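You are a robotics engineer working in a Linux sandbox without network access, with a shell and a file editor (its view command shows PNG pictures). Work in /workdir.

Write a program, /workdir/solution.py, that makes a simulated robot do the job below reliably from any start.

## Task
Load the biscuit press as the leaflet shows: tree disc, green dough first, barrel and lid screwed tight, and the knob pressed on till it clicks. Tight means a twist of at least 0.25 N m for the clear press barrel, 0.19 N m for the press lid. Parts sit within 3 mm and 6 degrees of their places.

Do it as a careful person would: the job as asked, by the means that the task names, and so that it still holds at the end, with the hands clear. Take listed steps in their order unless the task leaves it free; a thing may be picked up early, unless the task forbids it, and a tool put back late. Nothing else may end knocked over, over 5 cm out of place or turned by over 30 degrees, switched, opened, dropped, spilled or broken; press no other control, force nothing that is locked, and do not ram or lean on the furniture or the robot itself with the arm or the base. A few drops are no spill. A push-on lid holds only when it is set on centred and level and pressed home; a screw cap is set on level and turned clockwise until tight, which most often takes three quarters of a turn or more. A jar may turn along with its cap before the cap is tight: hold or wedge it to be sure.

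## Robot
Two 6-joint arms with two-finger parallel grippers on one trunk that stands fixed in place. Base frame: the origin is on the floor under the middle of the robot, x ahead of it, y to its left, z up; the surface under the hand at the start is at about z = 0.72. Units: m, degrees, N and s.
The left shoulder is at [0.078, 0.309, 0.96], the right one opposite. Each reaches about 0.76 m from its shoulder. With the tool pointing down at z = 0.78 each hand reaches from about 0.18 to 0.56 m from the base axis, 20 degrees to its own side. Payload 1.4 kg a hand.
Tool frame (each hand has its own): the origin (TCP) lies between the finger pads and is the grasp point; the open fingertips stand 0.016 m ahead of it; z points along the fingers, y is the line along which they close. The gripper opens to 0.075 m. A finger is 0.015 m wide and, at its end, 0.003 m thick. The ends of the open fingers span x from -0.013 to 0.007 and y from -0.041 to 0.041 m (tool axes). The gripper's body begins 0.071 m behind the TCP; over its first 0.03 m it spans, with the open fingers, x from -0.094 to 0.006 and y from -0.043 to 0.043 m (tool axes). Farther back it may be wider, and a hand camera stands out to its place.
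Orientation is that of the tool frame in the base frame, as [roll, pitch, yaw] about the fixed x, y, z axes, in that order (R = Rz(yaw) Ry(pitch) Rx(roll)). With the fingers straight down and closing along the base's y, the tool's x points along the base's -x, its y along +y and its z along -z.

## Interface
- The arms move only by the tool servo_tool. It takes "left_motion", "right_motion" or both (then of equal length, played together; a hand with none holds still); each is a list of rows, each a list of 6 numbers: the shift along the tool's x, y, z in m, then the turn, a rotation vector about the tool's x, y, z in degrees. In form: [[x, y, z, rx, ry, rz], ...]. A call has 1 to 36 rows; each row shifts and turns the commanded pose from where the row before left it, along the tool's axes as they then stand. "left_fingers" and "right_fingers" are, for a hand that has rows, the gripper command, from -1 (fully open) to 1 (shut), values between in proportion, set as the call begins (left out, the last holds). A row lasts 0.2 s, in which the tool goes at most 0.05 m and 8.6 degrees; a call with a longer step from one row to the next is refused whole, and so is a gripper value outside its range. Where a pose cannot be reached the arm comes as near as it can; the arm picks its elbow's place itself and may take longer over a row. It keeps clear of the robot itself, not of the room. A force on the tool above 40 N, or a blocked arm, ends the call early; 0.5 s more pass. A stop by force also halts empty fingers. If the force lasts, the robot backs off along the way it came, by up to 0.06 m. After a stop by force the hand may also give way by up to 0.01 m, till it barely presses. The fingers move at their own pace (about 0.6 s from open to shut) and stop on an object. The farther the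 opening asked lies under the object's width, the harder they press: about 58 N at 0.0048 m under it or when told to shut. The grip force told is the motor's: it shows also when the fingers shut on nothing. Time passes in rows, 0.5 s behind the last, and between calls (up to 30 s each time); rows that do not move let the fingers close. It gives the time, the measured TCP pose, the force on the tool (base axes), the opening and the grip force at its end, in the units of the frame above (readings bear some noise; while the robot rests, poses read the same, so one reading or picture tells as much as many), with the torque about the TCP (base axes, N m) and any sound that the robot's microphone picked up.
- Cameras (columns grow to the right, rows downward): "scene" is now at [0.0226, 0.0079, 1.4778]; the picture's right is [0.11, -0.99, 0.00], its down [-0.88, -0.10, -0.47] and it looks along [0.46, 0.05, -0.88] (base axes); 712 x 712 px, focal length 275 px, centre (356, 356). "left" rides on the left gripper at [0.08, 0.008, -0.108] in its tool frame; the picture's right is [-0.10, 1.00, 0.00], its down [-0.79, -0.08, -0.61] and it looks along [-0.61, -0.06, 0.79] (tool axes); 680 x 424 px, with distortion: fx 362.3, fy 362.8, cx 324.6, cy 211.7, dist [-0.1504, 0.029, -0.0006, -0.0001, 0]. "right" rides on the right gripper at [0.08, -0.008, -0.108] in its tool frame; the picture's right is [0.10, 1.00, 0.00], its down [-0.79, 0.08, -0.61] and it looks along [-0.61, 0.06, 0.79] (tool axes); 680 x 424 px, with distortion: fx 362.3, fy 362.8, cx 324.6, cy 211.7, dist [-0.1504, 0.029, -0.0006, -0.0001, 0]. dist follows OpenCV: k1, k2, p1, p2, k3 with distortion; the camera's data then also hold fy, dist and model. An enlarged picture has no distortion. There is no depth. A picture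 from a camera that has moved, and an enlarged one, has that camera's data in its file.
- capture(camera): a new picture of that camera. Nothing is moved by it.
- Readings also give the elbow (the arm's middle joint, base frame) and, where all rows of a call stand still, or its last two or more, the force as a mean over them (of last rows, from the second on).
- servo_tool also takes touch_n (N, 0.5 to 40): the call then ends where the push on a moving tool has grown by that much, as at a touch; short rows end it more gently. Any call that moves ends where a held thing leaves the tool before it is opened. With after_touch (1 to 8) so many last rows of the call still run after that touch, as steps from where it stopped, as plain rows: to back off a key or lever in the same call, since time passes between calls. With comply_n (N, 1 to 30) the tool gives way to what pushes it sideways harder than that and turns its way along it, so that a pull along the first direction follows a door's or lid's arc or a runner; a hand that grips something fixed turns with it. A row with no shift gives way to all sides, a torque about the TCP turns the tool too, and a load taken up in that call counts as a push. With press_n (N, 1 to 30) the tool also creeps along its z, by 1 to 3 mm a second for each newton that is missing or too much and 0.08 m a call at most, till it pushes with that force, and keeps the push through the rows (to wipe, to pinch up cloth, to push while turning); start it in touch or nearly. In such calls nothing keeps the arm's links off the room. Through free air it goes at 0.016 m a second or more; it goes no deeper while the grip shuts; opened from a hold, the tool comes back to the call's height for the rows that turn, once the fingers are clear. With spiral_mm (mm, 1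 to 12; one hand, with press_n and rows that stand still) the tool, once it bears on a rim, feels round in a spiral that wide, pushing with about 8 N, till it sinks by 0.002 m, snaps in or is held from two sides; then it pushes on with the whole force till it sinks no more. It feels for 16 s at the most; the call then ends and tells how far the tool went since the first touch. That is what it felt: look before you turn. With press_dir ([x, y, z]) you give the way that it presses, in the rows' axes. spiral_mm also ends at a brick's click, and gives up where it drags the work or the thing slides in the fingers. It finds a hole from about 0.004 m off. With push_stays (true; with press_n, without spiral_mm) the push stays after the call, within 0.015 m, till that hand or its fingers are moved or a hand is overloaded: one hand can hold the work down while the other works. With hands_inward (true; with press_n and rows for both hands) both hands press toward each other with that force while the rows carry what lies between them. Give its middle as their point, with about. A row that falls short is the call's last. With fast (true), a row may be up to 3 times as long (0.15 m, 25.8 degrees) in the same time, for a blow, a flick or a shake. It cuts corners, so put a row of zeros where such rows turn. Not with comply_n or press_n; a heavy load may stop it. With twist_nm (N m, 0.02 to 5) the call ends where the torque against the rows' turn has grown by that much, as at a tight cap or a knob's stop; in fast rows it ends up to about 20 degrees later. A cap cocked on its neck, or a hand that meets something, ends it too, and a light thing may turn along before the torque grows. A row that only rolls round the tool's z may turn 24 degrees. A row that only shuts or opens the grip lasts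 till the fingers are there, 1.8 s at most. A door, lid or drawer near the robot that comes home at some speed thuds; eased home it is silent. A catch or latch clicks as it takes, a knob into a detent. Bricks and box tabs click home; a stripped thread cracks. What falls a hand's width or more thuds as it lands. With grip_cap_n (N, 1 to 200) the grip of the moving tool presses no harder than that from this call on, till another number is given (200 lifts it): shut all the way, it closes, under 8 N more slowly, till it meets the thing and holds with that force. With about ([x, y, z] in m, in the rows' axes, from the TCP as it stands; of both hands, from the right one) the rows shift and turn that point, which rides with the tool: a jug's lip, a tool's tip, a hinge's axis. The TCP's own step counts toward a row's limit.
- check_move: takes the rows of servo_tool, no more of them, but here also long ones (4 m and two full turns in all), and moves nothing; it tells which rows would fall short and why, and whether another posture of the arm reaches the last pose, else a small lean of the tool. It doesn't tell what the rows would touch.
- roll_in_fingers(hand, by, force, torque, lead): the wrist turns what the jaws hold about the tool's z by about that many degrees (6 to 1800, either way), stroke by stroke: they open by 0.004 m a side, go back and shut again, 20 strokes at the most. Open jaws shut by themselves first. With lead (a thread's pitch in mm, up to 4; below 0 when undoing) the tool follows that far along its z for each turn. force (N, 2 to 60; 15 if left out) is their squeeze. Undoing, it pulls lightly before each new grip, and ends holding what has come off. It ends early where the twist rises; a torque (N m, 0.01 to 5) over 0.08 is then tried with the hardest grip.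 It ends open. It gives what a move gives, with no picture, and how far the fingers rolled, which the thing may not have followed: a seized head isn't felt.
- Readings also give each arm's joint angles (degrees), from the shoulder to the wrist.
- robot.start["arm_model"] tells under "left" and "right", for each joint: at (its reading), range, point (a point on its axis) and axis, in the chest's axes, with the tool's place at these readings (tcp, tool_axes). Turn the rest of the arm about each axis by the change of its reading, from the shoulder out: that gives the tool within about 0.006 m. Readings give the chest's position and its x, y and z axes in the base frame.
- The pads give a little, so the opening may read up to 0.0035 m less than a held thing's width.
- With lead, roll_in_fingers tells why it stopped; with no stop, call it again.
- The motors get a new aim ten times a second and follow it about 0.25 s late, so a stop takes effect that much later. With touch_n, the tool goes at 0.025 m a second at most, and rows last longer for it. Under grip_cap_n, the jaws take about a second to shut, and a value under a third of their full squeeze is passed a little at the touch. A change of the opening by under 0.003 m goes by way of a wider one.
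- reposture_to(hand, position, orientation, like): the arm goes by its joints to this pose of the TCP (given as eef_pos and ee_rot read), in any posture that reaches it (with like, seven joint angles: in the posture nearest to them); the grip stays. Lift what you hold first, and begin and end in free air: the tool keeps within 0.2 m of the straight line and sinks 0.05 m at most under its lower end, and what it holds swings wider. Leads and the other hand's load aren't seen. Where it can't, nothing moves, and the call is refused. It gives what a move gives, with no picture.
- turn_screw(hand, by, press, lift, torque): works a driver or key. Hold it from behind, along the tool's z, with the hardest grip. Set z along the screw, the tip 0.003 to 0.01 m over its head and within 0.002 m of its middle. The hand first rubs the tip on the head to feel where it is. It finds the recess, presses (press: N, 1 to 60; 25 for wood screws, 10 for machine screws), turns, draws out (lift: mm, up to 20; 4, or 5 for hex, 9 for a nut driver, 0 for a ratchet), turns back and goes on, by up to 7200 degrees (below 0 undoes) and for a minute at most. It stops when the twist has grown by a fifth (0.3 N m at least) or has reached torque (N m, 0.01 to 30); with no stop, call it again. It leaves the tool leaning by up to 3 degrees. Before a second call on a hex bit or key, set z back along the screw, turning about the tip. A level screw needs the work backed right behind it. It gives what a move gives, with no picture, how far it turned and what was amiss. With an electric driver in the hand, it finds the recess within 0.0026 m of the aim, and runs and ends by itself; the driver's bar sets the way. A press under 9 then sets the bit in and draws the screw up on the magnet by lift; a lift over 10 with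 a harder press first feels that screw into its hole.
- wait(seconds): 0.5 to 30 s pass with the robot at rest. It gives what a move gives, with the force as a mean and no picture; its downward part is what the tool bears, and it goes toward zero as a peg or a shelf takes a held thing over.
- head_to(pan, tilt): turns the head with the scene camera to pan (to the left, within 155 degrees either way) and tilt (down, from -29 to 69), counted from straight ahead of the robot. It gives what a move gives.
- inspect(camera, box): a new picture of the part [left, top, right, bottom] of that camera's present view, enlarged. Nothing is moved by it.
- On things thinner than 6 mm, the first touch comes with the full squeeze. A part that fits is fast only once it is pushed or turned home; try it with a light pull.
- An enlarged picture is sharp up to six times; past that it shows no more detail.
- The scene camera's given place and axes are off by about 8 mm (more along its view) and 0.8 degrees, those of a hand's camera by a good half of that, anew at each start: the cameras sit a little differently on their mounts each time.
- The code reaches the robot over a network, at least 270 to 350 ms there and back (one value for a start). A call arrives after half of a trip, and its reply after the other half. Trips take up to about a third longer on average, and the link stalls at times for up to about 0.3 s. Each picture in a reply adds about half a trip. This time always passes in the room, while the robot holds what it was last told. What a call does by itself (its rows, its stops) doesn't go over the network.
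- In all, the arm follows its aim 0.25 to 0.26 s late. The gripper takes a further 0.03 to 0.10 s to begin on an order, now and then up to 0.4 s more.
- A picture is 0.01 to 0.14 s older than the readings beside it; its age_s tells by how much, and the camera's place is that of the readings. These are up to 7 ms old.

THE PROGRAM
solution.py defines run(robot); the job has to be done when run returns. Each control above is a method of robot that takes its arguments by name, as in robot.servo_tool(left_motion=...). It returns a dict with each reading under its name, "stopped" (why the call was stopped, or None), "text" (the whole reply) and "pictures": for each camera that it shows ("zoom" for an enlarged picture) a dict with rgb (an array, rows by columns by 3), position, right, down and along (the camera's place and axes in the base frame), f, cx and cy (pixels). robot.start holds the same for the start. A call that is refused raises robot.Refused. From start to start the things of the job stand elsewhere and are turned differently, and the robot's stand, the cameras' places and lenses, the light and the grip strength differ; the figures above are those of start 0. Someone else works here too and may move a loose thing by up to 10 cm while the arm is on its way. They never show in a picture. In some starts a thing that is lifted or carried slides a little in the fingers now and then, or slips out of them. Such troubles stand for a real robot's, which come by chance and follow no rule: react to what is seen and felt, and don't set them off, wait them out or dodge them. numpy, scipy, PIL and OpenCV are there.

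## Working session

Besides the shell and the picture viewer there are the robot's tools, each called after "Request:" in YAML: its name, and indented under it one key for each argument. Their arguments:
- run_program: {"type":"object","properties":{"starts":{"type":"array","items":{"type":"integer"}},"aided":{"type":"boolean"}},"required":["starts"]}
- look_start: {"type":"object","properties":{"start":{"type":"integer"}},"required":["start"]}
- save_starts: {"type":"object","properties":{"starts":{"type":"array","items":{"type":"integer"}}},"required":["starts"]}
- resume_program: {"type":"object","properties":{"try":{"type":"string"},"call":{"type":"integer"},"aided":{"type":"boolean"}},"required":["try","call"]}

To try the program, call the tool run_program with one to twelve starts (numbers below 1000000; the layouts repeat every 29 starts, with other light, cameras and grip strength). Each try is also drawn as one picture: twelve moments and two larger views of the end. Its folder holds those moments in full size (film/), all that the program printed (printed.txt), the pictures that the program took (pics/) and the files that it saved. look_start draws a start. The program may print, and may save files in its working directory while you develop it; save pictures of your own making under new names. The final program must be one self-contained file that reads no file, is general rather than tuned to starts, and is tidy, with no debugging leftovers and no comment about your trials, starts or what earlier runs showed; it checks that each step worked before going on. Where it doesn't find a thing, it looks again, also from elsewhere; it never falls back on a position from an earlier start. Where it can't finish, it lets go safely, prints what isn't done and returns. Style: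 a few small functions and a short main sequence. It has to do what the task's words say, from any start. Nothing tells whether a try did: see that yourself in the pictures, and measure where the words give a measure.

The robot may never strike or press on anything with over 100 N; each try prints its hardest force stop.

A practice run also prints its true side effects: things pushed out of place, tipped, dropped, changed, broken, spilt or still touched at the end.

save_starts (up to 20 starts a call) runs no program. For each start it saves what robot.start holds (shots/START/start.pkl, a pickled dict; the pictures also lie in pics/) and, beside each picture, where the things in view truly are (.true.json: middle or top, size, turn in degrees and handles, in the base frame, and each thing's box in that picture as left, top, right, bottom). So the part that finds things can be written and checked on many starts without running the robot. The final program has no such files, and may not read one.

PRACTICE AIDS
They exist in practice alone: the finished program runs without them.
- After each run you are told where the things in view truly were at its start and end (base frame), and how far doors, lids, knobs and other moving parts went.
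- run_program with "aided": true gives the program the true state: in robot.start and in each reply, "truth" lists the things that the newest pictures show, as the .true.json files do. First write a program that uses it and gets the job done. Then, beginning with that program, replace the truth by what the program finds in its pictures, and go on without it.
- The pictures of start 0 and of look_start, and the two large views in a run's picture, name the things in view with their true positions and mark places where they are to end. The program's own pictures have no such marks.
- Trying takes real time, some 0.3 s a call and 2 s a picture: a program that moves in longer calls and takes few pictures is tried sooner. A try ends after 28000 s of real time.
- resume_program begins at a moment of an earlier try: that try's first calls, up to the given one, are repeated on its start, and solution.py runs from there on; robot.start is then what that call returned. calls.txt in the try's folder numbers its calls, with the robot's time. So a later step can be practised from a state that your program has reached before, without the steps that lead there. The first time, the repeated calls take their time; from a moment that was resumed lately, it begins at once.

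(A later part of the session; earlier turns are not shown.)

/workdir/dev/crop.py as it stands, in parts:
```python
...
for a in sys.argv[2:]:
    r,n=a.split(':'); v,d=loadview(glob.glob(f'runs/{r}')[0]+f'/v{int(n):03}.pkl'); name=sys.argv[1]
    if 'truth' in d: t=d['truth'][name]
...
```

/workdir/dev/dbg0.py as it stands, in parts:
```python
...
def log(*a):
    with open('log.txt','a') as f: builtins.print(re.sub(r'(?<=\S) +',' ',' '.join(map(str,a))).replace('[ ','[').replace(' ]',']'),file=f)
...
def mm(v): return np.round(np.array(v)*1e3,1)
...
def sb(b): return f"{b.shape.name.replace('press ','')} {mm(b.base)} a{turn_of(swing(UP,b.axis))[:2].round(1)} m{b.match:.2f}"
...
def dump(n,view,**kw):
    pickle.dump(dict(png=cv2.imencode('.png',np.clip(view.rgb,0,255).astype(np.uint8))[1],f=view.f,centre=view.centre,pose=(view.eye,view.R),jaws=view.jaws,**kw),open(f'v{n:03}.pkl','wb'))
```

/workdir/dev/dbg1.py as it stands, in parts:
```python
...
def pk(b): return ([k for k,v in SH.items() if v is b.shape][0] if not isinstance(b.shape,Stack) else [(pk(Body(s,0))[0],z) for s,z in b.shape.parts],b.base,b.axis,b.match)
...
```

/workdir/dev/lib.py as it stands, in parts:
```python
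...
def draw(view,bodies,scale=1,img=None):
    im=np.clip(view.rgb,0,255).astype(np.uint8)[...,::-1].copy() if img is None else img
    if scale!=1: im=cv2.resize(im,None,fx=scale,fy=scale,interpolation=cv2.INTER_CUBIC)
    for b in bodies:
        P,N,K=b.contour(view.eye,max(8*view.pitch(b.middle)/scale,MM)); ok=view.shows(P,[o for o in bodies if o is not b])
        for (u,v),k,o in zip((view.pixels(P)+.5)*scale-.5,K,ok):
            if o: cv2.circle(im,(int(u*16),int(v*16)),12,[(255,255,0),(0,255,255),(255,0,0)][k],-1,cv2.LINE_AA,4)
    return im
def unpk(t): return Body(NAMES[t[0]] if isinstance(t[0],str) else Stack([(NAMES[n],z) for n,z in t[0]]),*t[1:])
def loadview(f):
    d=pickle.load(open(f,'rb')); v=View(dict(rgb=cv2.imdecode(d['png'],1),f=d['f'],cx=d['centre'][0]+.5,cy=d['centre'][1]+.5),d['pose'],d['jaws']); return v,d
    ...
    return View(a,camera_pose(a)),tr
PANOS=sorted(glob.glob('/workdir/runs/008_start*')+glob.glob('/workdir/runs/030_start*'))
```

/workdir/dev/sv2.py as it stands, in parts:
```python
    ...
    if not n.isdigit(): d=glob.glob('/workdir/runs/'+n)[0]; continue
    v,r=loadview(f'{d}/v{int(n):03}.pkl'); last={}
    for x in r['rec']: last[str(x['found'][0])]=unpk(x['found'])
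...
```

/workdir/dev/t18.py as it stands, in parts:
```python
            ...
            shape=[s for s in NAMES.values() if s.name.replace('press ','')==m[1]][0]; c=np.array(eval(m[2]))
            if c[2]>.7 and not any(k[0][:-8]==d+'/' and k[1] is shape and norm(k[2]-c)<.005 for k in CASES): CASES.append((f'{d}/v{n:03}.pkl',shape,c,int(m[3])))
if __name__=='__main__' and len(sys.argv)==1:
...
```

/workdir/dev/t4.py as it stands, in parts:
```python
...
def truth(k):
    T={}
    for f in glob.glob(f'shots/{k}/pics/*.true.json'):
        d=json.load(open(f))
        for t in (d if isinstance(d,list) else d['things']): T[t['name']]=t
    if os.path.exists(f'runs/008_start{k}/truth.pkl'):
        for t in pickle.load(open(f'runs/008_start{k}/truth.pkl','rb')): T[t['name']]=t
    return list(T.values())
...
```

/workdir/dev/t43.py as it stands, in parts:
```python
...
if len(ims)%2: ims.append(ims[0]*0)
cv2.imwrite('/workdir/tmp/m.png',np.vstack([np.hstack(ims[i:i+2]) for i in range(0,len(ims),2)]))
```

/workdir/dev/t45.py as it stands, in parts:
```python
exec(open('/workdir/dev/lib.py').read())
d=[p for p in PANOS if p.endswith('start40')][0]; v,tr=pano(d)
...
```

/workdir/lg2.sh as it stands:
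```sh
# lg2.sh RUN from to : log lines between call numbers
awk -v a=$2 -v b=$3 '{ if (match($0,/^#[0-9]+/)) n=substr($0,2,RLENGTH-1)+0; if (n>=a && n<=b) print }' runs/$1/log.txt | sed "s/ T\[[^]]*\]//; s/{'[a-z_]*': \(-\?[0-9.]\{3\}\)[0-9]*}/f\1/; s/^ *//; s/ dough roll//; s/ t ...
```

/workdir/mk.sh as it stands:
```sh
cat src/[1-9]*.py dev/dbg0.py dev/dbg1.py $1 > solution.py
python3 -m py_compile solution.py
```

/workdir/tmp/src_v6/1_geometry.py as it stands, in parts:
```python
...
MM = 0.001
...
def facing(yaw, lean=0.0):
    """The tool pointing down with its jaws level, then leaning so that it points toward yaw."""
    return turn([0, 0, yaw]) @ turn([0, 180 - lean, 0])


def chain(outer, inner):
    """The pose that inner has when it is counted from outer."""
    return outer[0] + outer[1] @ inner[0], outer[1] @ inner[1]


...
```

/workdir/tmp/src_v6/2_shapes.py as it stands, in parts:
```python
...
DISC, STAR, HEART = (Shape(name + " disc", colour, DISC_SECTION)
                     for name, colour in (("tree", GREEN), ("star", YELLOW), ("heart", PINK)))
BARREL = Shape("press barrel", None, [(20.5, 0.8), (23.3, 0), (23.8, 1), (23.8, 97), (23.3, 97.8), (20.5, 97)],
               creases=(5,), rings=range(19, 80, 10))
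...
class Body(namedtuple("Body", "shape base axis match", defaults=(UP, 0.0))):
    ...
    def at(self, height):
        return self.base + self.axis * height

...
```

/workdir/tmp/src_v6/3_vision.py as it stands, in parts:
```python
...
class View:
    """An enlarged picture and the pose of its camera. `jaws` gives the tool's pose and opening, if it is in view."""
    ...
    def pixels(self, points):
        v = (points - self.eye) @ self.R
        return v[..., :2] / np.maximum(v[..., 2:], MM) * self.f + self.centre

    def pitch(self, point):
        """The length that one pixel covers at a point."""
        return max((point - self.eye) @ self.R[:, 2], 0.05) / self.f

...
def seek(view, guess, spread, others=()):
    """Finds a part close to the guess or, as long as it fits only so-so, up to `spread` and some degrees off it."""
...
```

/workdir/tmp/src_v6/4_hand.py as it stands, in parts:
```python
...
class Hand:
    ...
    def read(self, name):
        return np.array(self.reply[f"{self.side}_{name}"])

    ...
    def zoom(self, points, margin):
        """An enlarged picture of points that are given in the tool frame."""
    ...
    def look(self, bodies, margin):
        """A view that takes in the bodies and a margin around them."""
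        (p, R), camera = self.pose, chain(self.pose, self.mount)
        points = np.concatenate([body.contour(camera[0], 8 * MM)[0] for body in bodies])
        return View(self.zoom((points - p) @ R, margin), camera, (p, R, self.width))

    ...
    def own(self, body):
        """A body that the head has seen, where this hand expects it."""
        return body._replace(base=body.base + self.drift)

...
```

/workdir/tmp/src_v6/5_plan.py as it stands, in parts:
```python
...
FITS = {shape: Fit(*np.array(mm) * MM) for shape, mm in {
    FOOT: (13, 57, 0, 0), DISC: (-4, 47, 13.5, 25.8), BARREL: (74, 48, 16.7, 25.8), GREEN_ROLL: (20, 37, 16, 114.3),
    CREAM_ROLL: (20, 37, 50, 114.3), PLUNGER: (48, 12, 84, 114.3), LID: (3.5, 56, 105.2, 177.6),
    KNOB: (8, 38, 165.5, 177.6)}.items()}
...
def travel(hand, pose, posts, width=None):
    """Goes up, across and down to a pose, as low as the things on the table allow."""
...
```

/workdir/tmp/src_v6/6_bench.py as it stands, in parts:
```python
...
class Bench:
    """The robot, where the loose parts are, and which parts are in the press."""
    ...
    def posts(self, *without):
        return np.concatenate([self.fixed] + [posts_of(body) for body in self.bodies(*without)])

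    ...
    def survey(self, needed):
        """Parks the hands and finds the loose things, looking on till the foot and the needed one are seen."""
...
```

```bash
cd /workdir && sh lg2.sh 049_start132 50 160 200
```

```text
#50 l [418.9 420.9 755.] F[1 1 0] w45.5 g55 f1.0 |tree [420, 419, 743] y-92.0 t3
== put_in 
#52 l [380.7 21.9 832.4] F[-1 1 2] w45.5 g55 |tree [383, 34, 817] y146.0 t4
#54 l [380.5 19.1 791.] F[-1 2 1] w45.5 g55 |tree [384, 33, 776] y145.0 t4
see@55 tree disc [372.1 23.3 777.] a[1.7 -2.6] m1.00 d [0.4 -0.5 1.3]
see@55 foot [318.6 -14.1 724.4] a[-0.8 -0.1] m0.92 d [-6.1 -0.5 4.5]
see@55 press [318.6 -14.1 724.4] a[-0.8 -0.1] m0.92 d [-0. 0. 0.]
drift [-14.6 -17.6 -0.1] -> [-21.2 -15.9 4.] offs [0. 0. 0. 3.2 -0.2 0.4]
#57 l [326.3 -18.7 779.] F[1 -1 -2] w45.5 g55 |tree [330, -3, 762] y145.0 t1
see@58 tree disc [317.4 -10.9 765.5] a[0.3 0.6] m1.00 d [-0.3 0.5 0.5]
see@58 press [318.7 -14. 725.7] a[-0.3 -0.] m0.94 d [0.6 -2.2 1.7]
OFF [-1.3 2.8 39.8] tilt 0.9
#59 l [326.6 -21. 775.6] F[0 2 1] w45.5 g55 |tree [331, -6, 759] y145.0 t0
#60 l [326.7 -21.1 775.7] F[0 0 0] w45.5 g55 
see@61 tree disc [318. -13.6 761.8] a[-0.6 -0.2] m1.00 d [0.1 -0.1 -0.1]
see@61 press [318.7 -13.4 724.8] a[-0.2 -0.] m0.94 d [0. 0.5 -0.9]
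OFF [-0.7 -0.3 37.] tilt 0.5
#62 l [327. -20.8 775.9] F[1 -1 0] w45.5 g56 
#63 l [326.8 -20.9 775.9] F[0 0 0] w74.5 g0 f-1.0 |tree [331, -6, 735] y144.0 t0
see@64 press [318.9 -13.2 725.2] a[-0.3 -0.1] m0.92 d [0.2 0.2 0.4]
see@64 tree disc [318.8 -13.7 738.5] a[-0.3 0.2] m0.99 d [-0. -0.5 -0.2]
SEAT [-0. -0.5 13.3] tilt 0.2 0.99
#66 l [321.5 520.4 968.2] F[0 1 1] w74.5 g0 f-1.0 
survey@69 barrel145 green136 plunger134 lid142 knob141 star150 heart142 foot117
GRIP l 15 s57
== fetch press barrel
#71 l [301.3 215.6 873.8] F[2 -1 0] w74.5 g0 f-1.0 
see@72 barrel [323.8 204.8 722.1] a[0.3 0.] m0.78 d [4.7 1. -1.9]
see@72 barrel [323.8 204.8 722.1] a[0.3 0.] m0.78 d [0. 0. -0.]
drift [-21.2 -15.8 4.] -> [-16.5 -15.1 2.1] offs [0. 0. 0. 3.2 -0.3 0.4]
GRIP l 15 s57
#74 l [331.9 201.3 856.3] F[-1 1 0] w74.5 g0 
see@75 barrel [323.8 205.3 721.5] a[0.3 0.] m0.83 d [-0.1 0.8 -0.6]
#77 l [333.8 201.2 814.8] F[1 0 0] w74.5 g0 
#78 l [333.7 201.4 814.4] F[0 0 2] w46.5 g54 f1.0 |barrel [336, 207, 769] y-102.0 t1
== put_in 
#80 l [347.2 167.3 993.3] F[2 -1 1] w0.0 g43 heard: thud stopped in row 13 (left hand): the held thing left the tool; the commanded pose is now the measured one |tree [331, -7, 735] y144.0 t0 |barrel 
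!! the left arm was stopped
#81 l [347.1 167.4 993.2] F[1 -1 1] w15.0 g0 f0.6 |barrel [406, 89, 743] y-174.0 t90 |knob [440, 150, 733] y-179.0 t0
#83 l [315.4 521.1 972.7] F[1 1 1] w75.0 g0 f-1.0 
survey@86 green135 plunger136 lid142 knob122 star150 heart142 foot116 barrel151
GRIP l 15 s-481
GRIP l 65 s25
GRIP r 65 s-inf
== fetch press barrel
#88 l [395.7 116.7 857.7] F[1 0 0] w75.0 g0 f-1.0 
#90 l [394.1 116.6 829.3] F[0 0 2] w75.0 g0 
see@91 barrel [400.1 36.8 745.6] a[-89.6 -8.1] m0.71 d [-2. -1.4 1.4]
see@91 barrel [400.1 36.8 745.6] a[-89.6 -8.1] m0.72 d [-0. -0. -0.]
drift [-16.5 -15.3 2.1] -> [-18.5 -16.7 3.5] offs [0. 0. 0. 3.2 -0.3 0.4]
GRIP l 60 s27
#93 l [403. 120.7 809.9] F[-2 0 1] w75.0 g0 
see@94 barrel [399.7 36.6 745.1] a[-89.9 -7.9] m0.72 d [-0.3 -0.2 -0.5]
#96 l [402.7 119.6 760.4] F[0 -2 1] w75.0 g0 
#97 l [402.2 120.1 759.6] F[0 0 2] w46.2 g55 f1.0 |barrel [405, 89, 743] y-174.0 t90
== set_down 
#99 l [311.4 398.6 900.6] F[1 0 0] w46.2 g55 |barrel [328, 386, 866] y93.0 t179
#101 l [307.7 396.1 828.8] F[-1 0 0] w46.2 g55 |barrel [325, 382, 795] y94.0 t179
see@102 barrel [309.8 381.3 746.8] a[-0.2 0.5] m0.77 d [-0.3 -0.3 -0.5]
#104 l [311.7 397.9 802.9] F[-1 -1 2] w46.2 g55 |barrel [330, 384, 769] y95.0 t179
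#105 l [311.7 398.1 803.3] F[0 0 0] w46.2 g56 
#106 l [311.8 398.2 803.3] F[0 -1 0] w75.0 g0 f-1.0 |barrel [330, 383, 769] y95.0 t180
#108 l [319.3 519.3 965.4] F[0 0 -2] w75.0 g0 f-1.0 
#109 l [319.5 519.6 971.] F[2 3 1] w75.0 g0 
survey@112 green134 plunger135 lid142 knob142 star150 heart142 foot119 barrel143
GRIP l 15 s55
== fetch press barrel
#114 l [295.5 375.9 873.8] F[2 1 2] w75.0 g0 f-1.0 
see@115 barrel [315.3 383.6 721.4] a[0.8 0.6] m0.64 d [0.4 3.4 -0.4]
see@115 barrel [315.3 383.6 721.4] a[0.8 0.6] m0.64 d [0. -0. 0.]
drift [-16.5 -16.5 1.8] -> [-15.4 -14. 1.5] offs [0. 0. 0. 3.1 -0.5 0.4]
GRIP l 15 s55
#117 l [321.8 384.3 854.2] F[-2 -1 -1] w75.0 g0 
see@118 barrel [316.4 382.7 720.8] a[0.6 0.4] m0.67 d [0.3 -0.1 -0.7]
#119 l [327.2 387. 854.7] F[-2 0 1] w75.0 g0 
#121 l [327.4 386.9 816.] F[0 0 1] w75.0 g0 
#122 l [327. 386.9 813.3] F[-1 0 2] w75.0 g0 
#123 l [325.7 386.7 812.3] F[0 1 2] w46.0 g55 f1.0 
== put_in 
#125 l [391.6 27.6 996.4] F[0 1 0] w46.0 g55 |barrel [394, 35, 947] y0.0 t179
#127 l [389.5 25.4 870.5] F[1 -1 0] w46.0 g55 |barrel [392, 35, 821] y0.0 t179
#128 inspect |barrel [391, 35, 821] y0.0 t179
see@128 barrel [379.4 28.7 776.] a[-0.4 -0.5] m0.78 d [0.2 -0.2 -3.1]
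see@128 foot [318.4 -13.5 724.3] a[-1. -0.] m0.74 d [-5.9 -2.7 2.8]
see@128 press [318.4 -13.5 724.3] a[-1. -0.1] m0.79 d [0. 0. 0.]
drift [-15. -14.5 1.5] -> [-20.5 -15.1 3.8] offs [0. 0. 0. 3.4 0.2 1.7]
#130 l [327.4 -15.5 859.4] F[2 -1 0] w46.0 g55 |barrel [330, -4, 808] y-1.0 t180
see@131 barrel [317.4 -8. 764.8] a[-0.1 0.3] m0.82 d [0. 0. -0.]
see@131 press [319.9 -11.4 725.6] a[-0.3 -0.4] m0.72 d [1.2 0.1 1.8]
OFF [-2.3 3.1 39.2] tilt 0.7
== pass_rim [25.8 1.3 4.]
#133 l [328.5 -17.9 849.] F[-1 1 0] w46.0 g55 |barrel [332, -6, 799] y-2.0 t180
#134 l [327.9 -18.2 848.4] F[0 0 0] w46.0 g55 |barrel [331, -7, 798] y-2.0 t180
#135 l [327.9 -17.3 848.5] F[1 -2 -1] w46.0 g54 |barrel [331, -6, 798] y-2.0 t180
#136 l [327.6 -16.8 848.5] F[1 1 -1] w46.0 g55 |barrel [330, -5, 798] y-2.0 t180
#137 l [327.7 -17.4 849.2] F[0 0 -1] w46.0 g55 |barrel [331, -6, 798] y-2.0 t180
#138 l [328.8 -18.2 849.9] F[-1 1 0] w46.0 g55 |barrel [332, -7, 799] y-2.0 t180
see@139 barrel [319.9 -10.9 755.2] a[-0.2 -0.4] m0.81 d [-0. 0. 0.]
see@139 press [320. -11.2 725.5] a[-0.3 -0.4] m0.70 d [0. 0.2 -0.1]
OFF [0.1 0.2 29.7] tilt 0.1
#141 l [328.7 -18.8 840.7] F[0 1 4] w46.0 g55 |tree [331, -7, 736] y144.0 t0 |barrel [332, -7, 791] y-2.0 t180
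see@142 barrel [319.7 -11.7 746.] a[-0.3 -0.3] m0.79 d [-0. -0.1 -0.]
see@142 press [319.8 -11.6 724.9] a[-0.3 -0.4] m0.80 d [-0.2 -0.4 -0.6]
OFF [0.1 -0.2 21.] tilt 0.1
#143 l [328.5 -19. 841.4] F[-2 1 0] w46.0 g55 
#144 l [329.3 -18.8 841.3] F[1 0 0] w75.0 g0 f-1.0 |tree [332, -7, 735] y144.0 t0 |barrel [332, -7, 790] y-2.0 t180
see@145 press [320.3 -11.6 725.3] a[-0.3 -0.1] m0.77 d [0.5 -0.1 0.3]
see@145 barrel [320.3 -11.7 746.3] a[-0.3 -0.] m0.80 d [0. -0.2 2.1]
SEAT [0. -0.2 21.1] tilt 0.1 0.8
#147 l [324.7 519. 968.5] F[2 2 1] w75.0 g0 f-1.0 
survey@150 green135 plunger136 lid141 knob142 star150 heart142 foot150
== tighten 
#152 l [328.6 -21.1 904.2] F[1 -1 1] w75.0 g0 
see@153 foot [319.6 -11. 725.1] a[-0.4 -0.2] m0.69 d [0.7 1. 1.3]
see@153 press [319.6 -10.9 725.1] a[-0. -0.1] m0.64 d [0. 0. -0.]
drift [-20.5 -15. 3.8] -> [-20.2 -13.9 5.1] offs [0. 0. 0. 3.4 0.1 1.6]
see@154 press [319. -10.8 725.3] a[-0.3 0.1] m0.74 d [-0.1 -0. 0.2]
see@154 barrel [319.1 -10.8 746.2] a[-0. -0.1] m0.63 d [0.1 -0. 1.9]
SEAT [0.1 -0. 20.9] tilt 0.3 0.63
#156 l [330.3 -21.2 838.5] F[1 -1 0] w75.0 g0 
see@157 press [319.7 -11.3 724.8] a[-0.2 -0.2] m0.71 d [0.7 -0.5 -0.6]
see@157 barrel [319.8 -11.2 745.9] a[-0.1 -0.1] m0.66 d [0.1 -0. 2.2]
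SEAT [0.1 -0. 21.1] tilt 0.2 0.66
#158 l [329. -18. 833.8] F[2 -2 -1] w75.0 g0 
#159 l [328.4 -18.2 833.7] F[-2 1 0] w75.0 g0 
#160 l [329.3 -18.9 835.3] F[0 0 -2] w75.0 g0 
```

```bash
cd /workdir && cat > dev/raw.py <<'EOF'
# raw.py RUNDIR n n ... : montage of saved views, no overlay
exec(open('/workdir/dev/lib.py').read())
d=glob.glob('/workdir/runs/'+sys.argv[1])[0]; ims=[]
for n in sys.argv[2:]:
    if not n.isdigit(): d=glob.glob('/workdir/runs/'+n)[0]; continue
    v,r=loadview(f'{d}/v{int(n):03}.pkl')
    im=draw(v,[]); im=cv2.resize(im,(680,424)) if im.shape[:2]!=(424,680) else im
    cv2.putText(im,n,(5,20),0,.7,(0,0,255),2); ims.append(im)
if len(ims)%2 and len(ims)>1: ims.append(ims[0]*0)
cv2.imwrite('/workdir/tmp/m.png',np.vstack([np.hstack(ims[i:i+2]) for i in range(0,len(ims),2)]))
EOF
python3 dev/raw.py 049_start132 58 61 91 94 115 118
```

```text
(no output)
```

View /workdir/tmp/m.png

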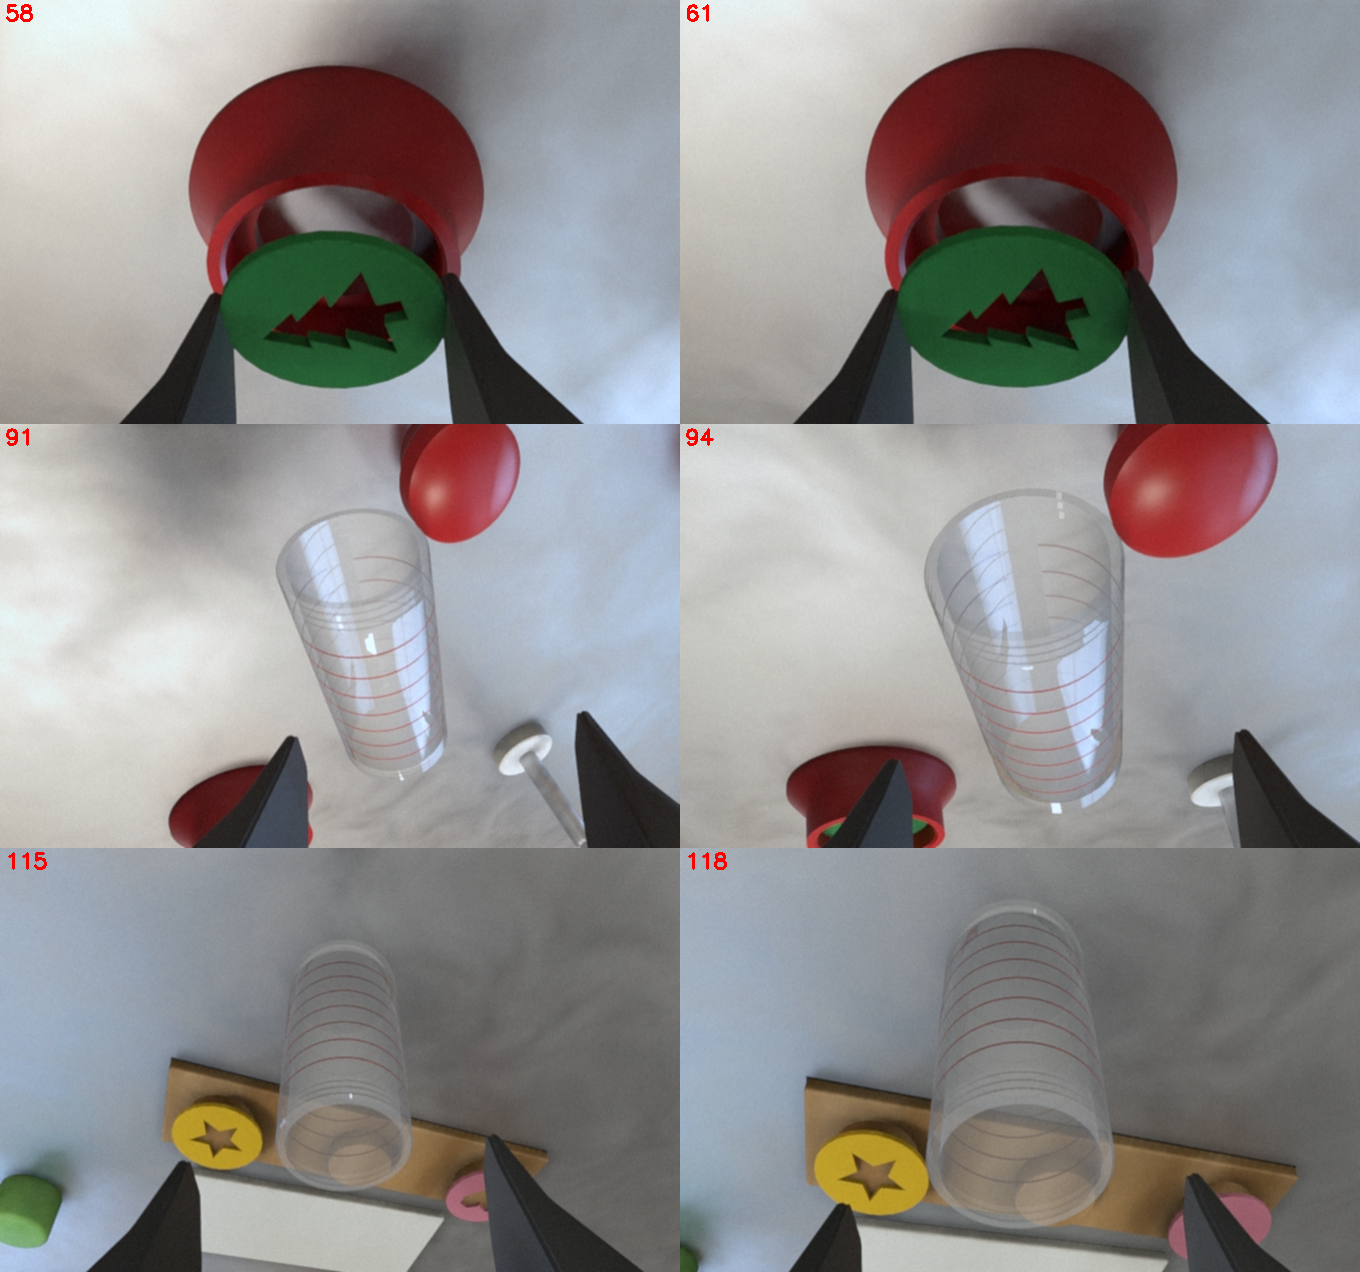

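```bash
cd /workdir && cat > dev/bar1.py <<'EOF'
exec(open('/workdir/dev/lib.py').read())
ims=[]
for a in sys.argv[1:]:
    r,n=a.split(':'); v,d=loadview(glob.glob(f'runs/{r}')[0]+f'/v{int(n):03}.pkl')
    b=[unpk(x['found']) for x in d['rec'] if x['found'][0]=='barrel'][-1]
    u=v.pixels(b.middle); im=cv2.getRectSubPix(v.rgb[...,::-1].copy(),(280,424),(float(u[0]),212.))
    im=cv2.resize(im,None,fx=1.7,fy=1.7,interpolation=cv2.INTER_CUBIC)
    im=np.clip(128+(im-cv2.GaussianBlur(im,(0,0),25))*4,0,255).astype(np.uint8)
    cv2.putText(im,a,(3,14),0,.5,(0,0,255),1); ims.append(im)
while len(ims)%3: ims.append(ims[0]*0)
cv2.imwrite('tmp/m.png',np.vstack([np.hstack(ims[i:i+3]) for i in range(0,len(ims),3)]))
EOF
python3 dev/bar1.py 049_start132:75 049_start132:118 049_start132:94 049_start132:72 049_start132:115 049_start132:91
```

```text
(no output)
```

View /workdir/tmp/m.png

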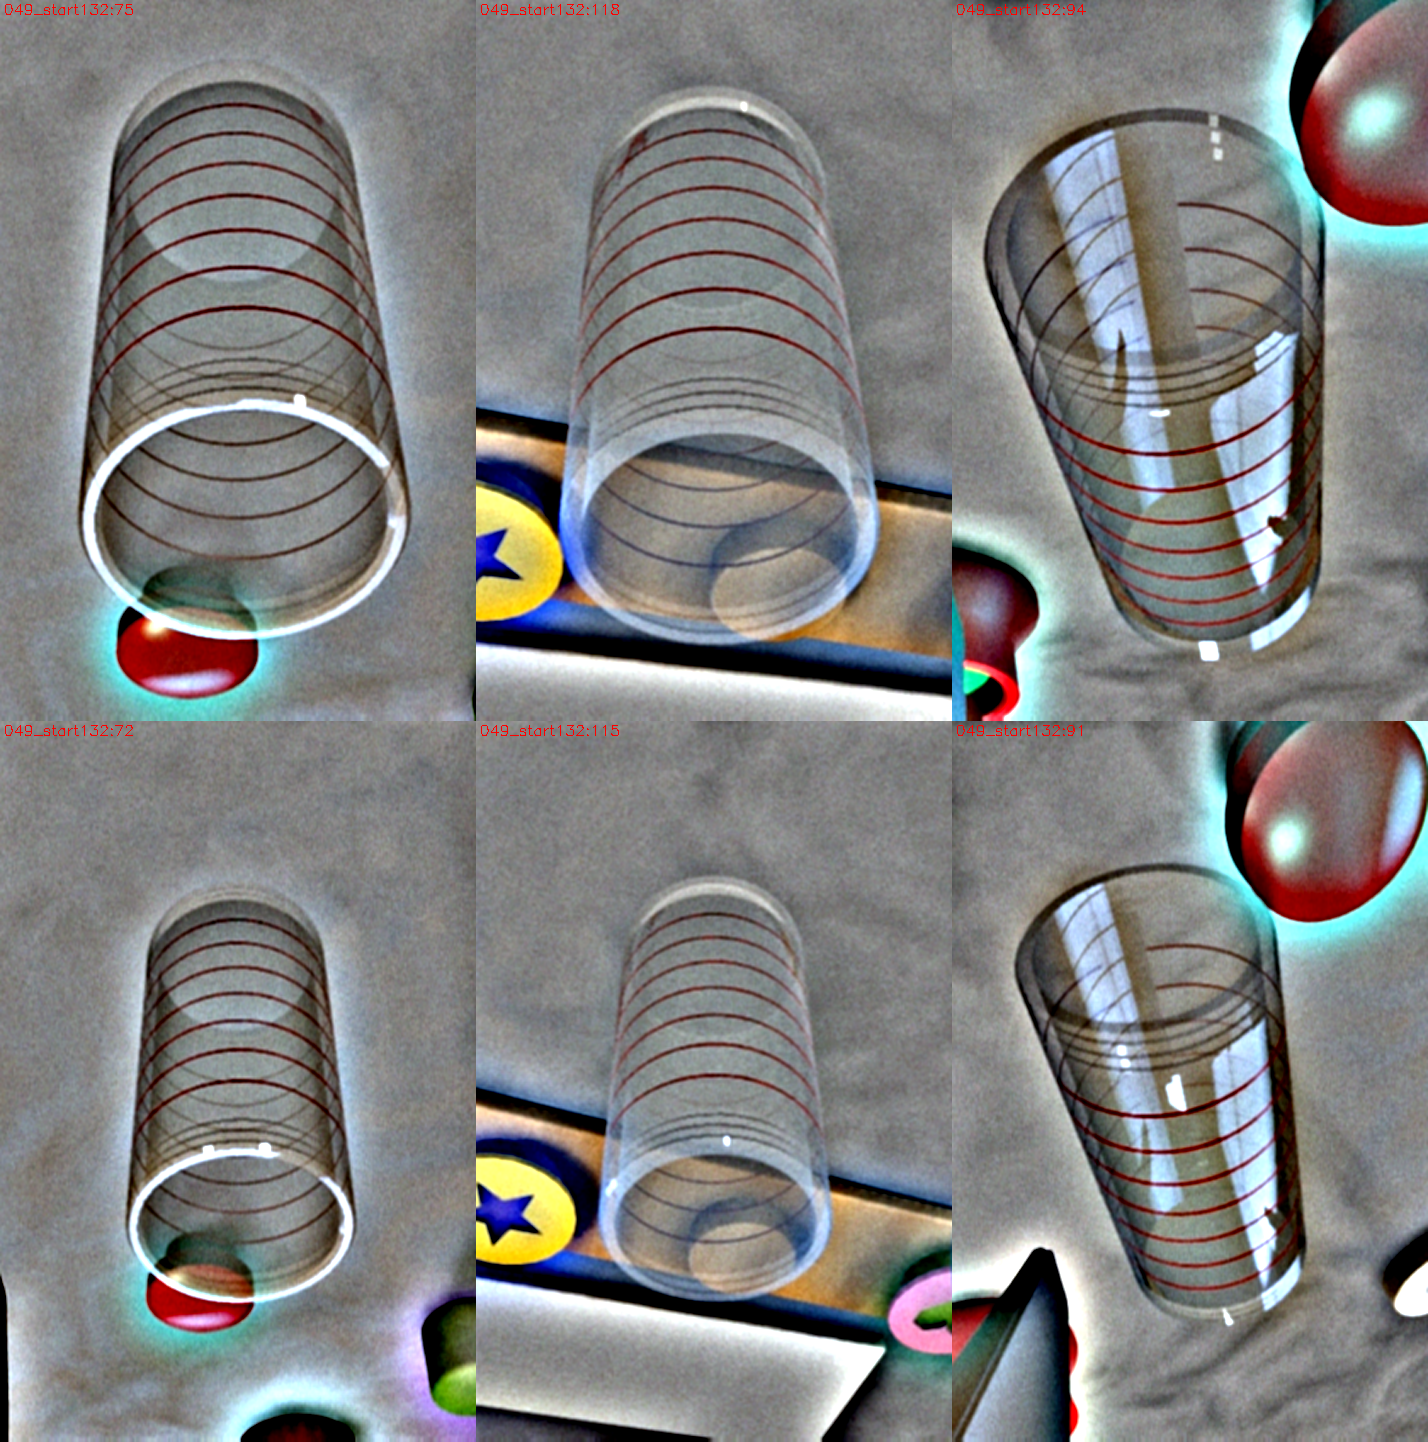

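```bash
cd /workdir && cat dev/xgo.py; cat runs/049_start132/printed.txt | tail -20; sed -n 80,95p runs/049_start132/calls.txt | cut -c1-200; ls dev
```

```text
def _run(robot):
    bench = Bench(robot); T=SPY.truth; SPY.head_to(pan=0,tilt=60); SPY.capture(camera='scene')
    steps = [(set_out, FOOT), (load, DISC), (load, BARREL), (tighten, BARREL), (load, GREEN_ROLL), (load, CREAM_ROLL),
             (load, PLUNGER), (load, LID), (tighten, LID), (load, KNOB)][FROM:]
    for s in FITS:
        if s is not FOOT and not any(x is s and f.__name__=='load' for f,x in steps): bench.loaded[s]=FITS[s].seat
    while steps and persist(bench, *steps[0]):
        del steps[0]
    withdraw(bench)
    print("not done: " + ", ".join(f"{step.__name__} {shape.name}" for step, shape in steps) if steps else "done")
the left arm was stopped
the green dough roll is not where it was
done
80 136.6 s servo_tool
81 137.9 s servo_tool
82 138.3 s check_move
83 142.3 s servo_tool
84 143.7 s head_to
85 144.0 s inspect
86 144.6 s inspect
87 159.7 s check_move
88 166.5 s servo_tool
89 166.9 s check_move
90 168.3 s servo_tool
91 168.7 s inspect
92 170.8 s check_move
93 172.8 s servo_tool
94 173.2 s inspect
95 173.9 s check_move
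bar1.py
base0.py
bundle.py
cal.py
cal2.py
cal3.py
cal4.py
cal5.py
crop.py
ctl.py
dbg0.py
dbg1.py
dr.py
e1.py
e2.py
e3.py
e4.py
e5.py
e6.py
e7.py
ed.py
finger.py
fl.sh
kinfit.py
lib.py
ls.py
mont.py
plot.py
r1.py
raw.py
rings.py
s1.py
shape.py
sm.py
sv.py
sv2.py
t1.py
t10.py
t11.py
t12.py
t13.py
t14.py
t15.py
t16.py
t17.py
t18.py
t19.py
t2.py
t20.py
t21.py
t22.py
t23.py
t24.py
t25.py
t26.py
t27.py
t28.py
t29.py
t3.py
t30.py
t31.py
t4.py
t40.py
t41.py
t42.py
t43.py
t44.py
t45.py
t5.py
t6.py
t7.py
t8.py
t9.py
tw.py
vis0.py
x0.py
x1.py
x2.py
x3.py
xdrop.py
xdrop2.py
xgo.py
xoff.py
y0.py
y1.py
y2.py
y3.py
```

```bash
cd /workdir && sh lg2.sh 049_start132 486 532 200
```

```text
#488 l [315.4 -0.3 868.4] F[0 0 1] w55.0 g55 |lid [317, 8, 849] y74.0 t0
#489 l [315.1 0.3 866.4] F[1 0 0] w55.0 g55 |lid [316, 9, 847] y74.0 t0
see@490 lid [305.2 5.5 842.6] a[-0.3 0.1] m0.90 d [-0. 0. 0.]
see@490 press [305.3 4.3 724.5] a[-0.3 0.] m0.80 d [0.4 -0.2 0.2]
OFF [-0.1 0.6 118.1] tilt 0.1
#492 l [315. -1. 856.] F[0 0 1] w55.0 g55 |lid [317, 8, 837] y74.0 t0
see@493 lid [305.1 4.1 832.1] a[-0.5 0.1] m0.94 d [-0. -0.1 -0.]
see@493 press [304.4 3.7 724.1] a[-0.3 0.] m0.80 d [-0.9 -0.7 -0.4]
OFF [0.6 -0.1 108.] tilt 0.2
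#494 l [315. -1.3 856.4] F[-1 0 0] w55.0 g55 
#495 l [315.5 -2.3 856.7] F[1 0 0] w75.0 g0 f-1.0 |lid [317, 8, 833] y74.0 t0
see@496 press [303.9 3.4 724.4] a[-0.3 0.1] m0.80 d [-0.5 -0.2 0.3]
see@496 lid [304.5 4.1 829.4] a[-0.4 0.1] m0.91 d [0.5 0.1 -2.4]
SEAT [0.5 0.1 105.] tilt 0.1 0.91
#498 l [322. 518.9 964.4] F[-1 -1 -1] w75.0 g0 f-1.0 
survey@501 knob142 star150 heart142 foot158
== tighten 
#503 l [312.2 -4.3 959.3] F[-1 1 -1] w75.0 g0 
#505 l [314. -4.8 923.8] F[1 0 0] w75.0 g0 
see@506 foot [301.1 3.9 724.7] a[-0.3 0.2] m0.63 d [-0.3 -1.6 1.8]
see@506 press [301. 3.9 725.] a[-0.1 0.5] m0.69 d [-0.1 0. 0.3]
drift [-21.8 -13.3 2.9] -> [-20.3 -14.8 4.8] offs [0. 0. 0. 3.3 -0. 1.3]
see@507 press [303.2 3.7 724.8] a[-0.4 0.1] m0.75 d [0.3 -0.2 -0.]
see@507 lid [303.7 3.9 830.2] a[0.5 -1.] m0.76 d [0.4 -0.5 -2.1]
SEAT [0.4 -0.5 105.4] tilt 1.4 0.76
#509 l [311.9 -4.4 853.4] F[0 -1 2] w75.0 g0 
see@510 press [304.5 4.2 724.4] a[-0.2 0.1] m0.71 d [1.3 0.5 -0.4]
see@510 lid [304.9 4.2 829.5] a[0.2 0.] m0.80 d [0.3 -0.5 -2.3]
SEAT [0.3 -0.5 105.1] tilt 0.4 0.8
#511 l [312.1 -2.4 847.2] F[-1 1 0] w75.0 g0 
#512 l [314.1 -4.4 848.2] F[-3 2 0] w75.0 g0 
#513 l [314.7 -4.7 848.9] F[0 0 1] w54.8 g55 f1.0 |foot [317, 9, 733] y-154.0 t0 |green [317, 10, 754] y-26.0 t0 |barrel [317, 9, 786] y66.0 t180 |lid [317, 8, 834] y74.0 t1
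#515 l [312.5 -3.6 844.3] F[-1 1 22] w54.8 g55 |lid [317, 8, 833] y74.0 t1
#517 l [316.2 -4.6 844.2] F[0 1 24] w54.8 g55 |foot [320, 10, 733] y-161.0 t0 |tree [321, 10, 735] y34.0 t0 |green [321, 11, 754] y-33.0 t0 |cream [322, 8, 788] y-134.0 t0 |plunger [321, 9, 852] y121.
#519 l [316.5 -4.8 843.5] F[0 2 24] w54.8 g54 |foot [320, 10, 733] y-162.0 t0 |tree [321, 10, 735] y33.0 t0 |cream [322, 8, 788] y-135.0 t0 |barrel [320, 10, 786] y58.0 t180 |lid [321, 9, 833] y17.0 t
#521 l [316.6 -4.2 847.6] F[-2 2 0] w54.8 g54 |green [321, 11, 754] y-34.0 t0 |lid [321, 9, 834] y16.0 t0
FELT [33 33]
#522 l [316.8 -4.1 847.6] F[-1 2 0] w54.8 g55 
#523 l [317.6 -4.7 849.1] F[-1 2 0] w74.7 g0 f-1.0 |lid [321, 9, 833] y16.0 t0
#525 l [317.2 -6.9 849.8] F[-2 3 0] w74.7 g0 
#527 l [316.1 -4.9 849.1] F[2 -2 0] w74.7 g0 
see@528 press [308.4 5.2 725.5] a[-0.4 0.1] m0.72 d [2.5 0.7 1.1]
see@528 lid [309.1 5.3 830.5] a[-0.1 -0.5] m0.84 d [0.5 -0.6 -2.4]
SEAT [0.5 -0.6 105.] tilt 0.7 0.84
#530 l [318.7 518.4 964.3] F[2 2 1] w74.7 g0 f-1.0 
survey@533 knob142 star150 heart142 foot158
GRIP l 15 s56
== fetch plunger knob
```

```bash
cd /workdir && cat > dev/xend.py <<'EOF'

def _run(robot):
    bench = Bench(robot); bench.loaded[DISC]=FITS[DISC].seat
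    bench.survey(BARREL)
    part=bench.parts[BARREL]; hand=bench.hands[0]; hand.drift=np.array([-18.5,-16.7,3.5])*MM; hand.offsets=np.array([0,0,0,3.2,-.3,.4]); hand.aim=hand.angles; hand.unsure=0
    log(sb(part), SPY.truth['barrel'])
    for k,(yaw,lean,dist) in enumerate([(-10,-38,0.2),(-10,-20,0.2),(-10,0,0.2),(-80,-38,0.2)]):
        R=facing(yaw,-lean)
        along=R@hand.mount[1][:,2]
        p=hand.own(part).middle-along*dist-R@hand.mount[0]
        log('pose',mm(p),along)
        try: travel(hand,(p,R),bench.posts())
        except Trouble as t: log(t); continue
        v=hand.look([hand.own(part)],0.02); b=seek(v,hand.own(part),0.03)
        for h in (0.005,0.093):
            (p,R),camera=hand.pose,chain(hand.pose,hand.mount)
            view=View(hand.zoom((b.at(h)[None]-p)@R,0.03),camera,(p,R,hand.width)); dump(SPY.n,view,rec=[dict(found=pk(b))]); log('end',h,SPY.n)
EOF
sh mk.sh dev/xend.py
```

```text
(no output)
```

Request:
resume_program:
  try: "049_start132"
  call: 86
  aided: true

```text
start 132: the program ran to its end; ended at 214 s after 36 calls; force stops 0; side effects: press knob is still touched; picture: runs/050_start132/film.png
truly, at the start (base frame, m): biscuit press foot middle [0.403, 0.056, 0.733], turned -32.0 degrees; tree disc middle [0.42, 0.419, 0.741], turned -92.0 degrees; green dough roll middle [0.52, 0.229, 0.737], turned 67.0 degrees; cream dough roll middle [0.212, 0.32, 0.737], turned -97.0 degrees; press plunger middle [0.504, -0.046, 0.767], turned 88.0 degrees; clear press barrel middle [0.336, 0.208, 0.769], turned -102.0 degrees; press lid middle [0.583, 0.131, 0.728], turned 134.0 degrees; plunger knob middle [0.439, 0.149, 0.733], turned -179.0 degrees; star disc middle [0.417, 0.339, 0.741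], turned -92.0 degrees; disc holder middle [0.42, 0.419, 0.73], turned -2.0 degrees; dough board middle [0.51, 0.41, 0.724], turned 0.0 degrees; heart disc middle [0.423, 0.499, 0.741], turned -92.0 degrees
truly, at the end (base frame, m): biscuit press foot middle [0.332, -0.007, 0.733], turned -51.0 degrees; tree disc middle [0.331, -0.007, 0.735], turned 144.0 degrees; green dough roll middle [0.52, 0.229, 0.737], turned 67.0 degrees; cream dough roll middle [0.212, 0.32, 0.737], turned -97.0 degrees; press plunger middle [0.504, -0.046, 0.767], turned 88.0 degrees; clear press barrel middle [0.406, 0.089, 0.743], turned -174.0 degrees; press lid middle [0.583, 0.131, 0.728], turned 134.0 degrees; plunger knob middle [0.44, 0.15, 0.733], turned -179.0 degrees; star disc middle [0.417, 0.339, 0.741], turned -92.0 degrees; disc holder middle [0.42, 0.419, 0.73], turned -2.0 degrees; dough board middle [0.51, 0.41, 0.724], turned 0.0 degrees; icing pen pack middle [0.4, -0.74, 0.75], turned -95.0 degrees; heart disc middle [0.423, 0.499, 0.741], turned -92.0 degrees; sprinkle tin middle [0.31, -0.78, 0.753], turned -90.0 degrees; ginger star pack middle [0.495, -0.745, 0.753], turned -86.0 degrees; leaflet middle [0.761, 0.275, 0.853], turned -87.0 degrees
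truly, parts that move: red pizza box inner wall turns from 90 (shut) to 0 (open) degrees: -0 at the start, -0 to -0 on the way, -0 at the end
```

```bash
cd /workdir && grep -E "pose|end|see|reach" runs/050_start132/log.txt; python3 dev/raw.py 050_start132 $(grep '^end' runs/050_start132/log.txt | awk '{print $3}' | head -6)
```

```text
pose [330.9 99.6 763.5] [0.9418 -0.2245 -0.2503]
#9 every row is in reach
#11 every row is in reach
   see@13 barrel [397.2 32.9 744.9] a[-89.4 -7.9] m0.71 d [-2.9 -3.9 -0.7]
end 0.005 14
end 0.093 15
pose [338.9 98.2 782.6] [0.819 -0.2029 -0.5367]
   see@20 barrel [397.9 35.2 745.6] a[-89.7 -7.7] m0.75 d [-2.1 -1.7 -0.1]
end 0.005 21
end 0.093 22
pose [354.1 95.5 799.7] [0.5882 -0.1622 -0.7923]
   see@27 barrel [396.8 35.9 746.5] a[-90.1 -7.5] m0.80 d [-3.3 -0.9 0.8]
end 0.005 28
end 0.093 29
pose [385.7 149.2 763.5] [0.1111 -0.9618 -0.2503]
   see@34 barrel [399. 36.5 744.2] a[-89.9 -7.8] m0.60 d [-1. -0.3 -1.4]
end 0.005 35
end 0.093 36
```

View /workdir/tmp/m.png

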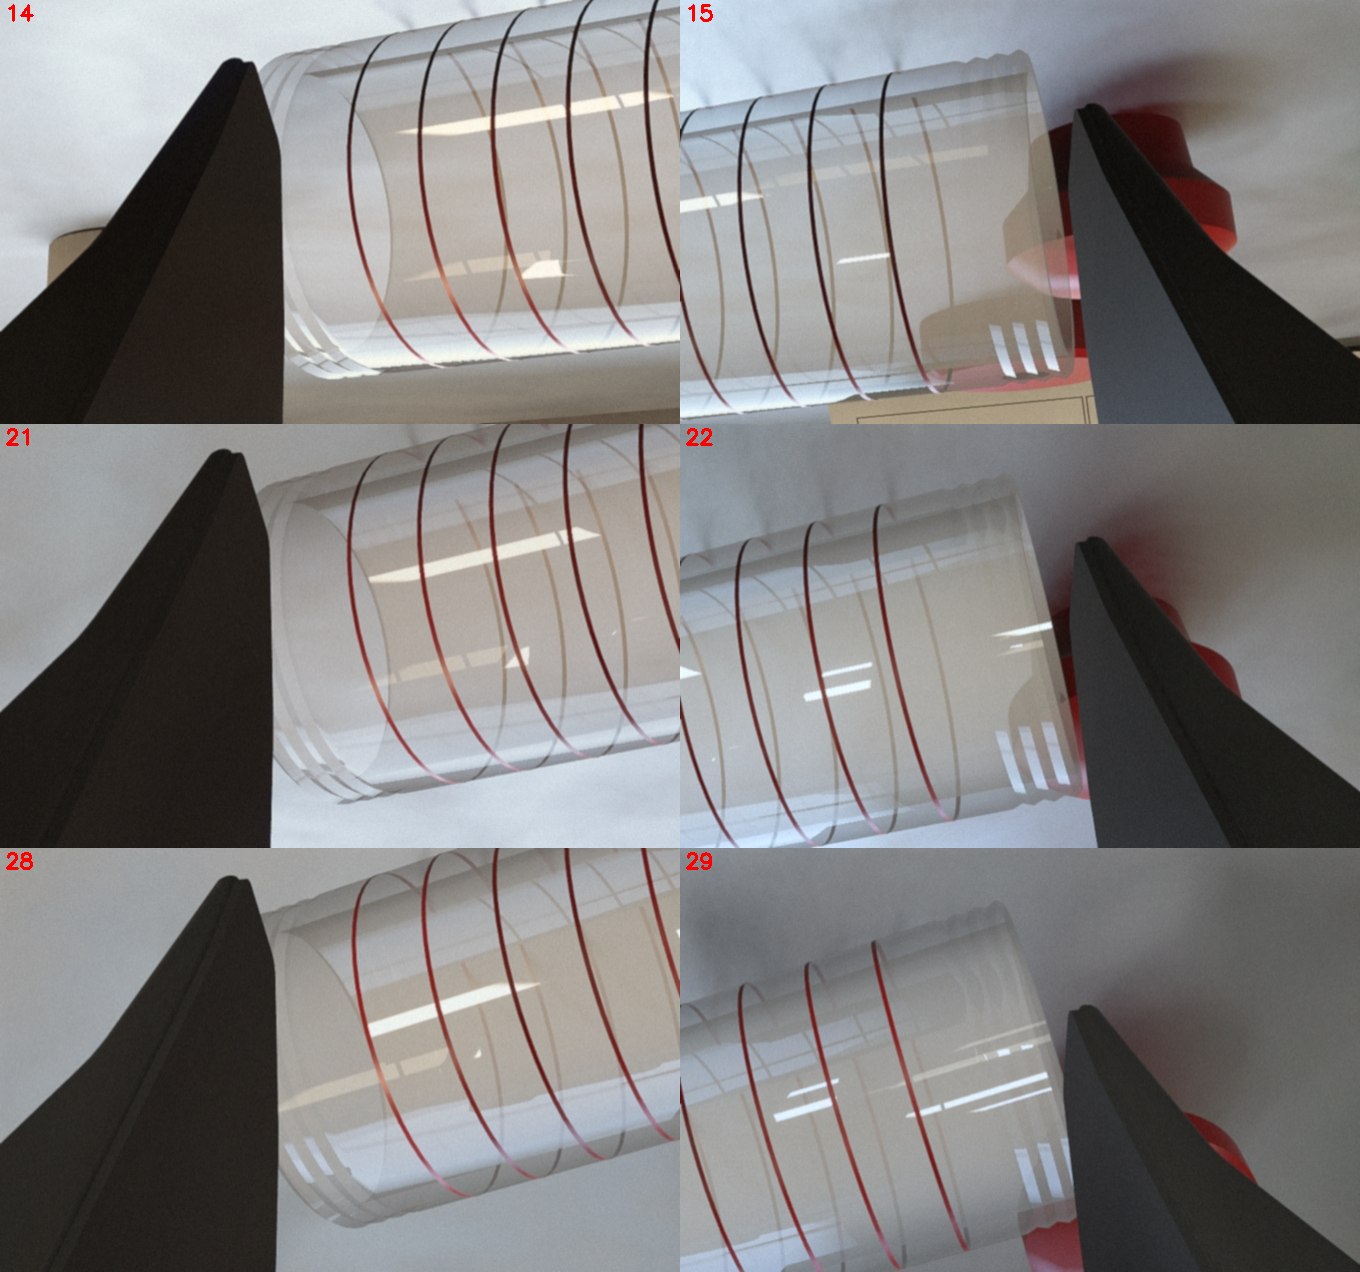

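```bash
cd /workdir && cat > dev/bar2.py <<'EOF'
exec(open('/workdir/dev/lib.py').read())
import re
ims=[]
L=[('runs/049_start132',118),('runs/049_start132',94),('runs/050_start132',36),('runs/049_start132',153)]
for d in sorted(glob.glob('runs/049_start*')):
    t=open(d+'/log.txt').read(); t=t[t.index('== fetch press barrel'):]; n=re.findall(r'see@(\d+) barrel',t); L.append((d,int(n[2])))
for d,n in L:
    v,r=loadview(f'{d}/v{n:03}.pkl')
    bs=[unpk(x['found']) for x in r['rec']]
    b=bs[-1]
    top=b.at(b.shape.height); u=v.pixels(top); s=int(0.06/v.pitch(top)); im=cv2.getRectSubPix(v.rgb[...,::-1].copy(),(s,s),tuple(map(float,u)))
    im=cv2.resize(im,(360,360),interpolation=cv2.INTER_CUBIC)
    im=np.clip(128+(im-cv2.GaussianBlur(im,(0,0),25))*3,0,255).astype(np.uint8)
    cv2.putText(im,d[5:]+f':{n}',(3,14),0,.5,(0,0,255),1); ims.append(im)
while len(ims)%4: ims.append(ims[0]*0)
cv2.imwrite('tmp/m.png',np.vstack([np.hstack(ims[i:i+4]) for i in range(0,len(ims),4)]))
EOF
python3 dev/bar2.py
```

```text
(no output)
```

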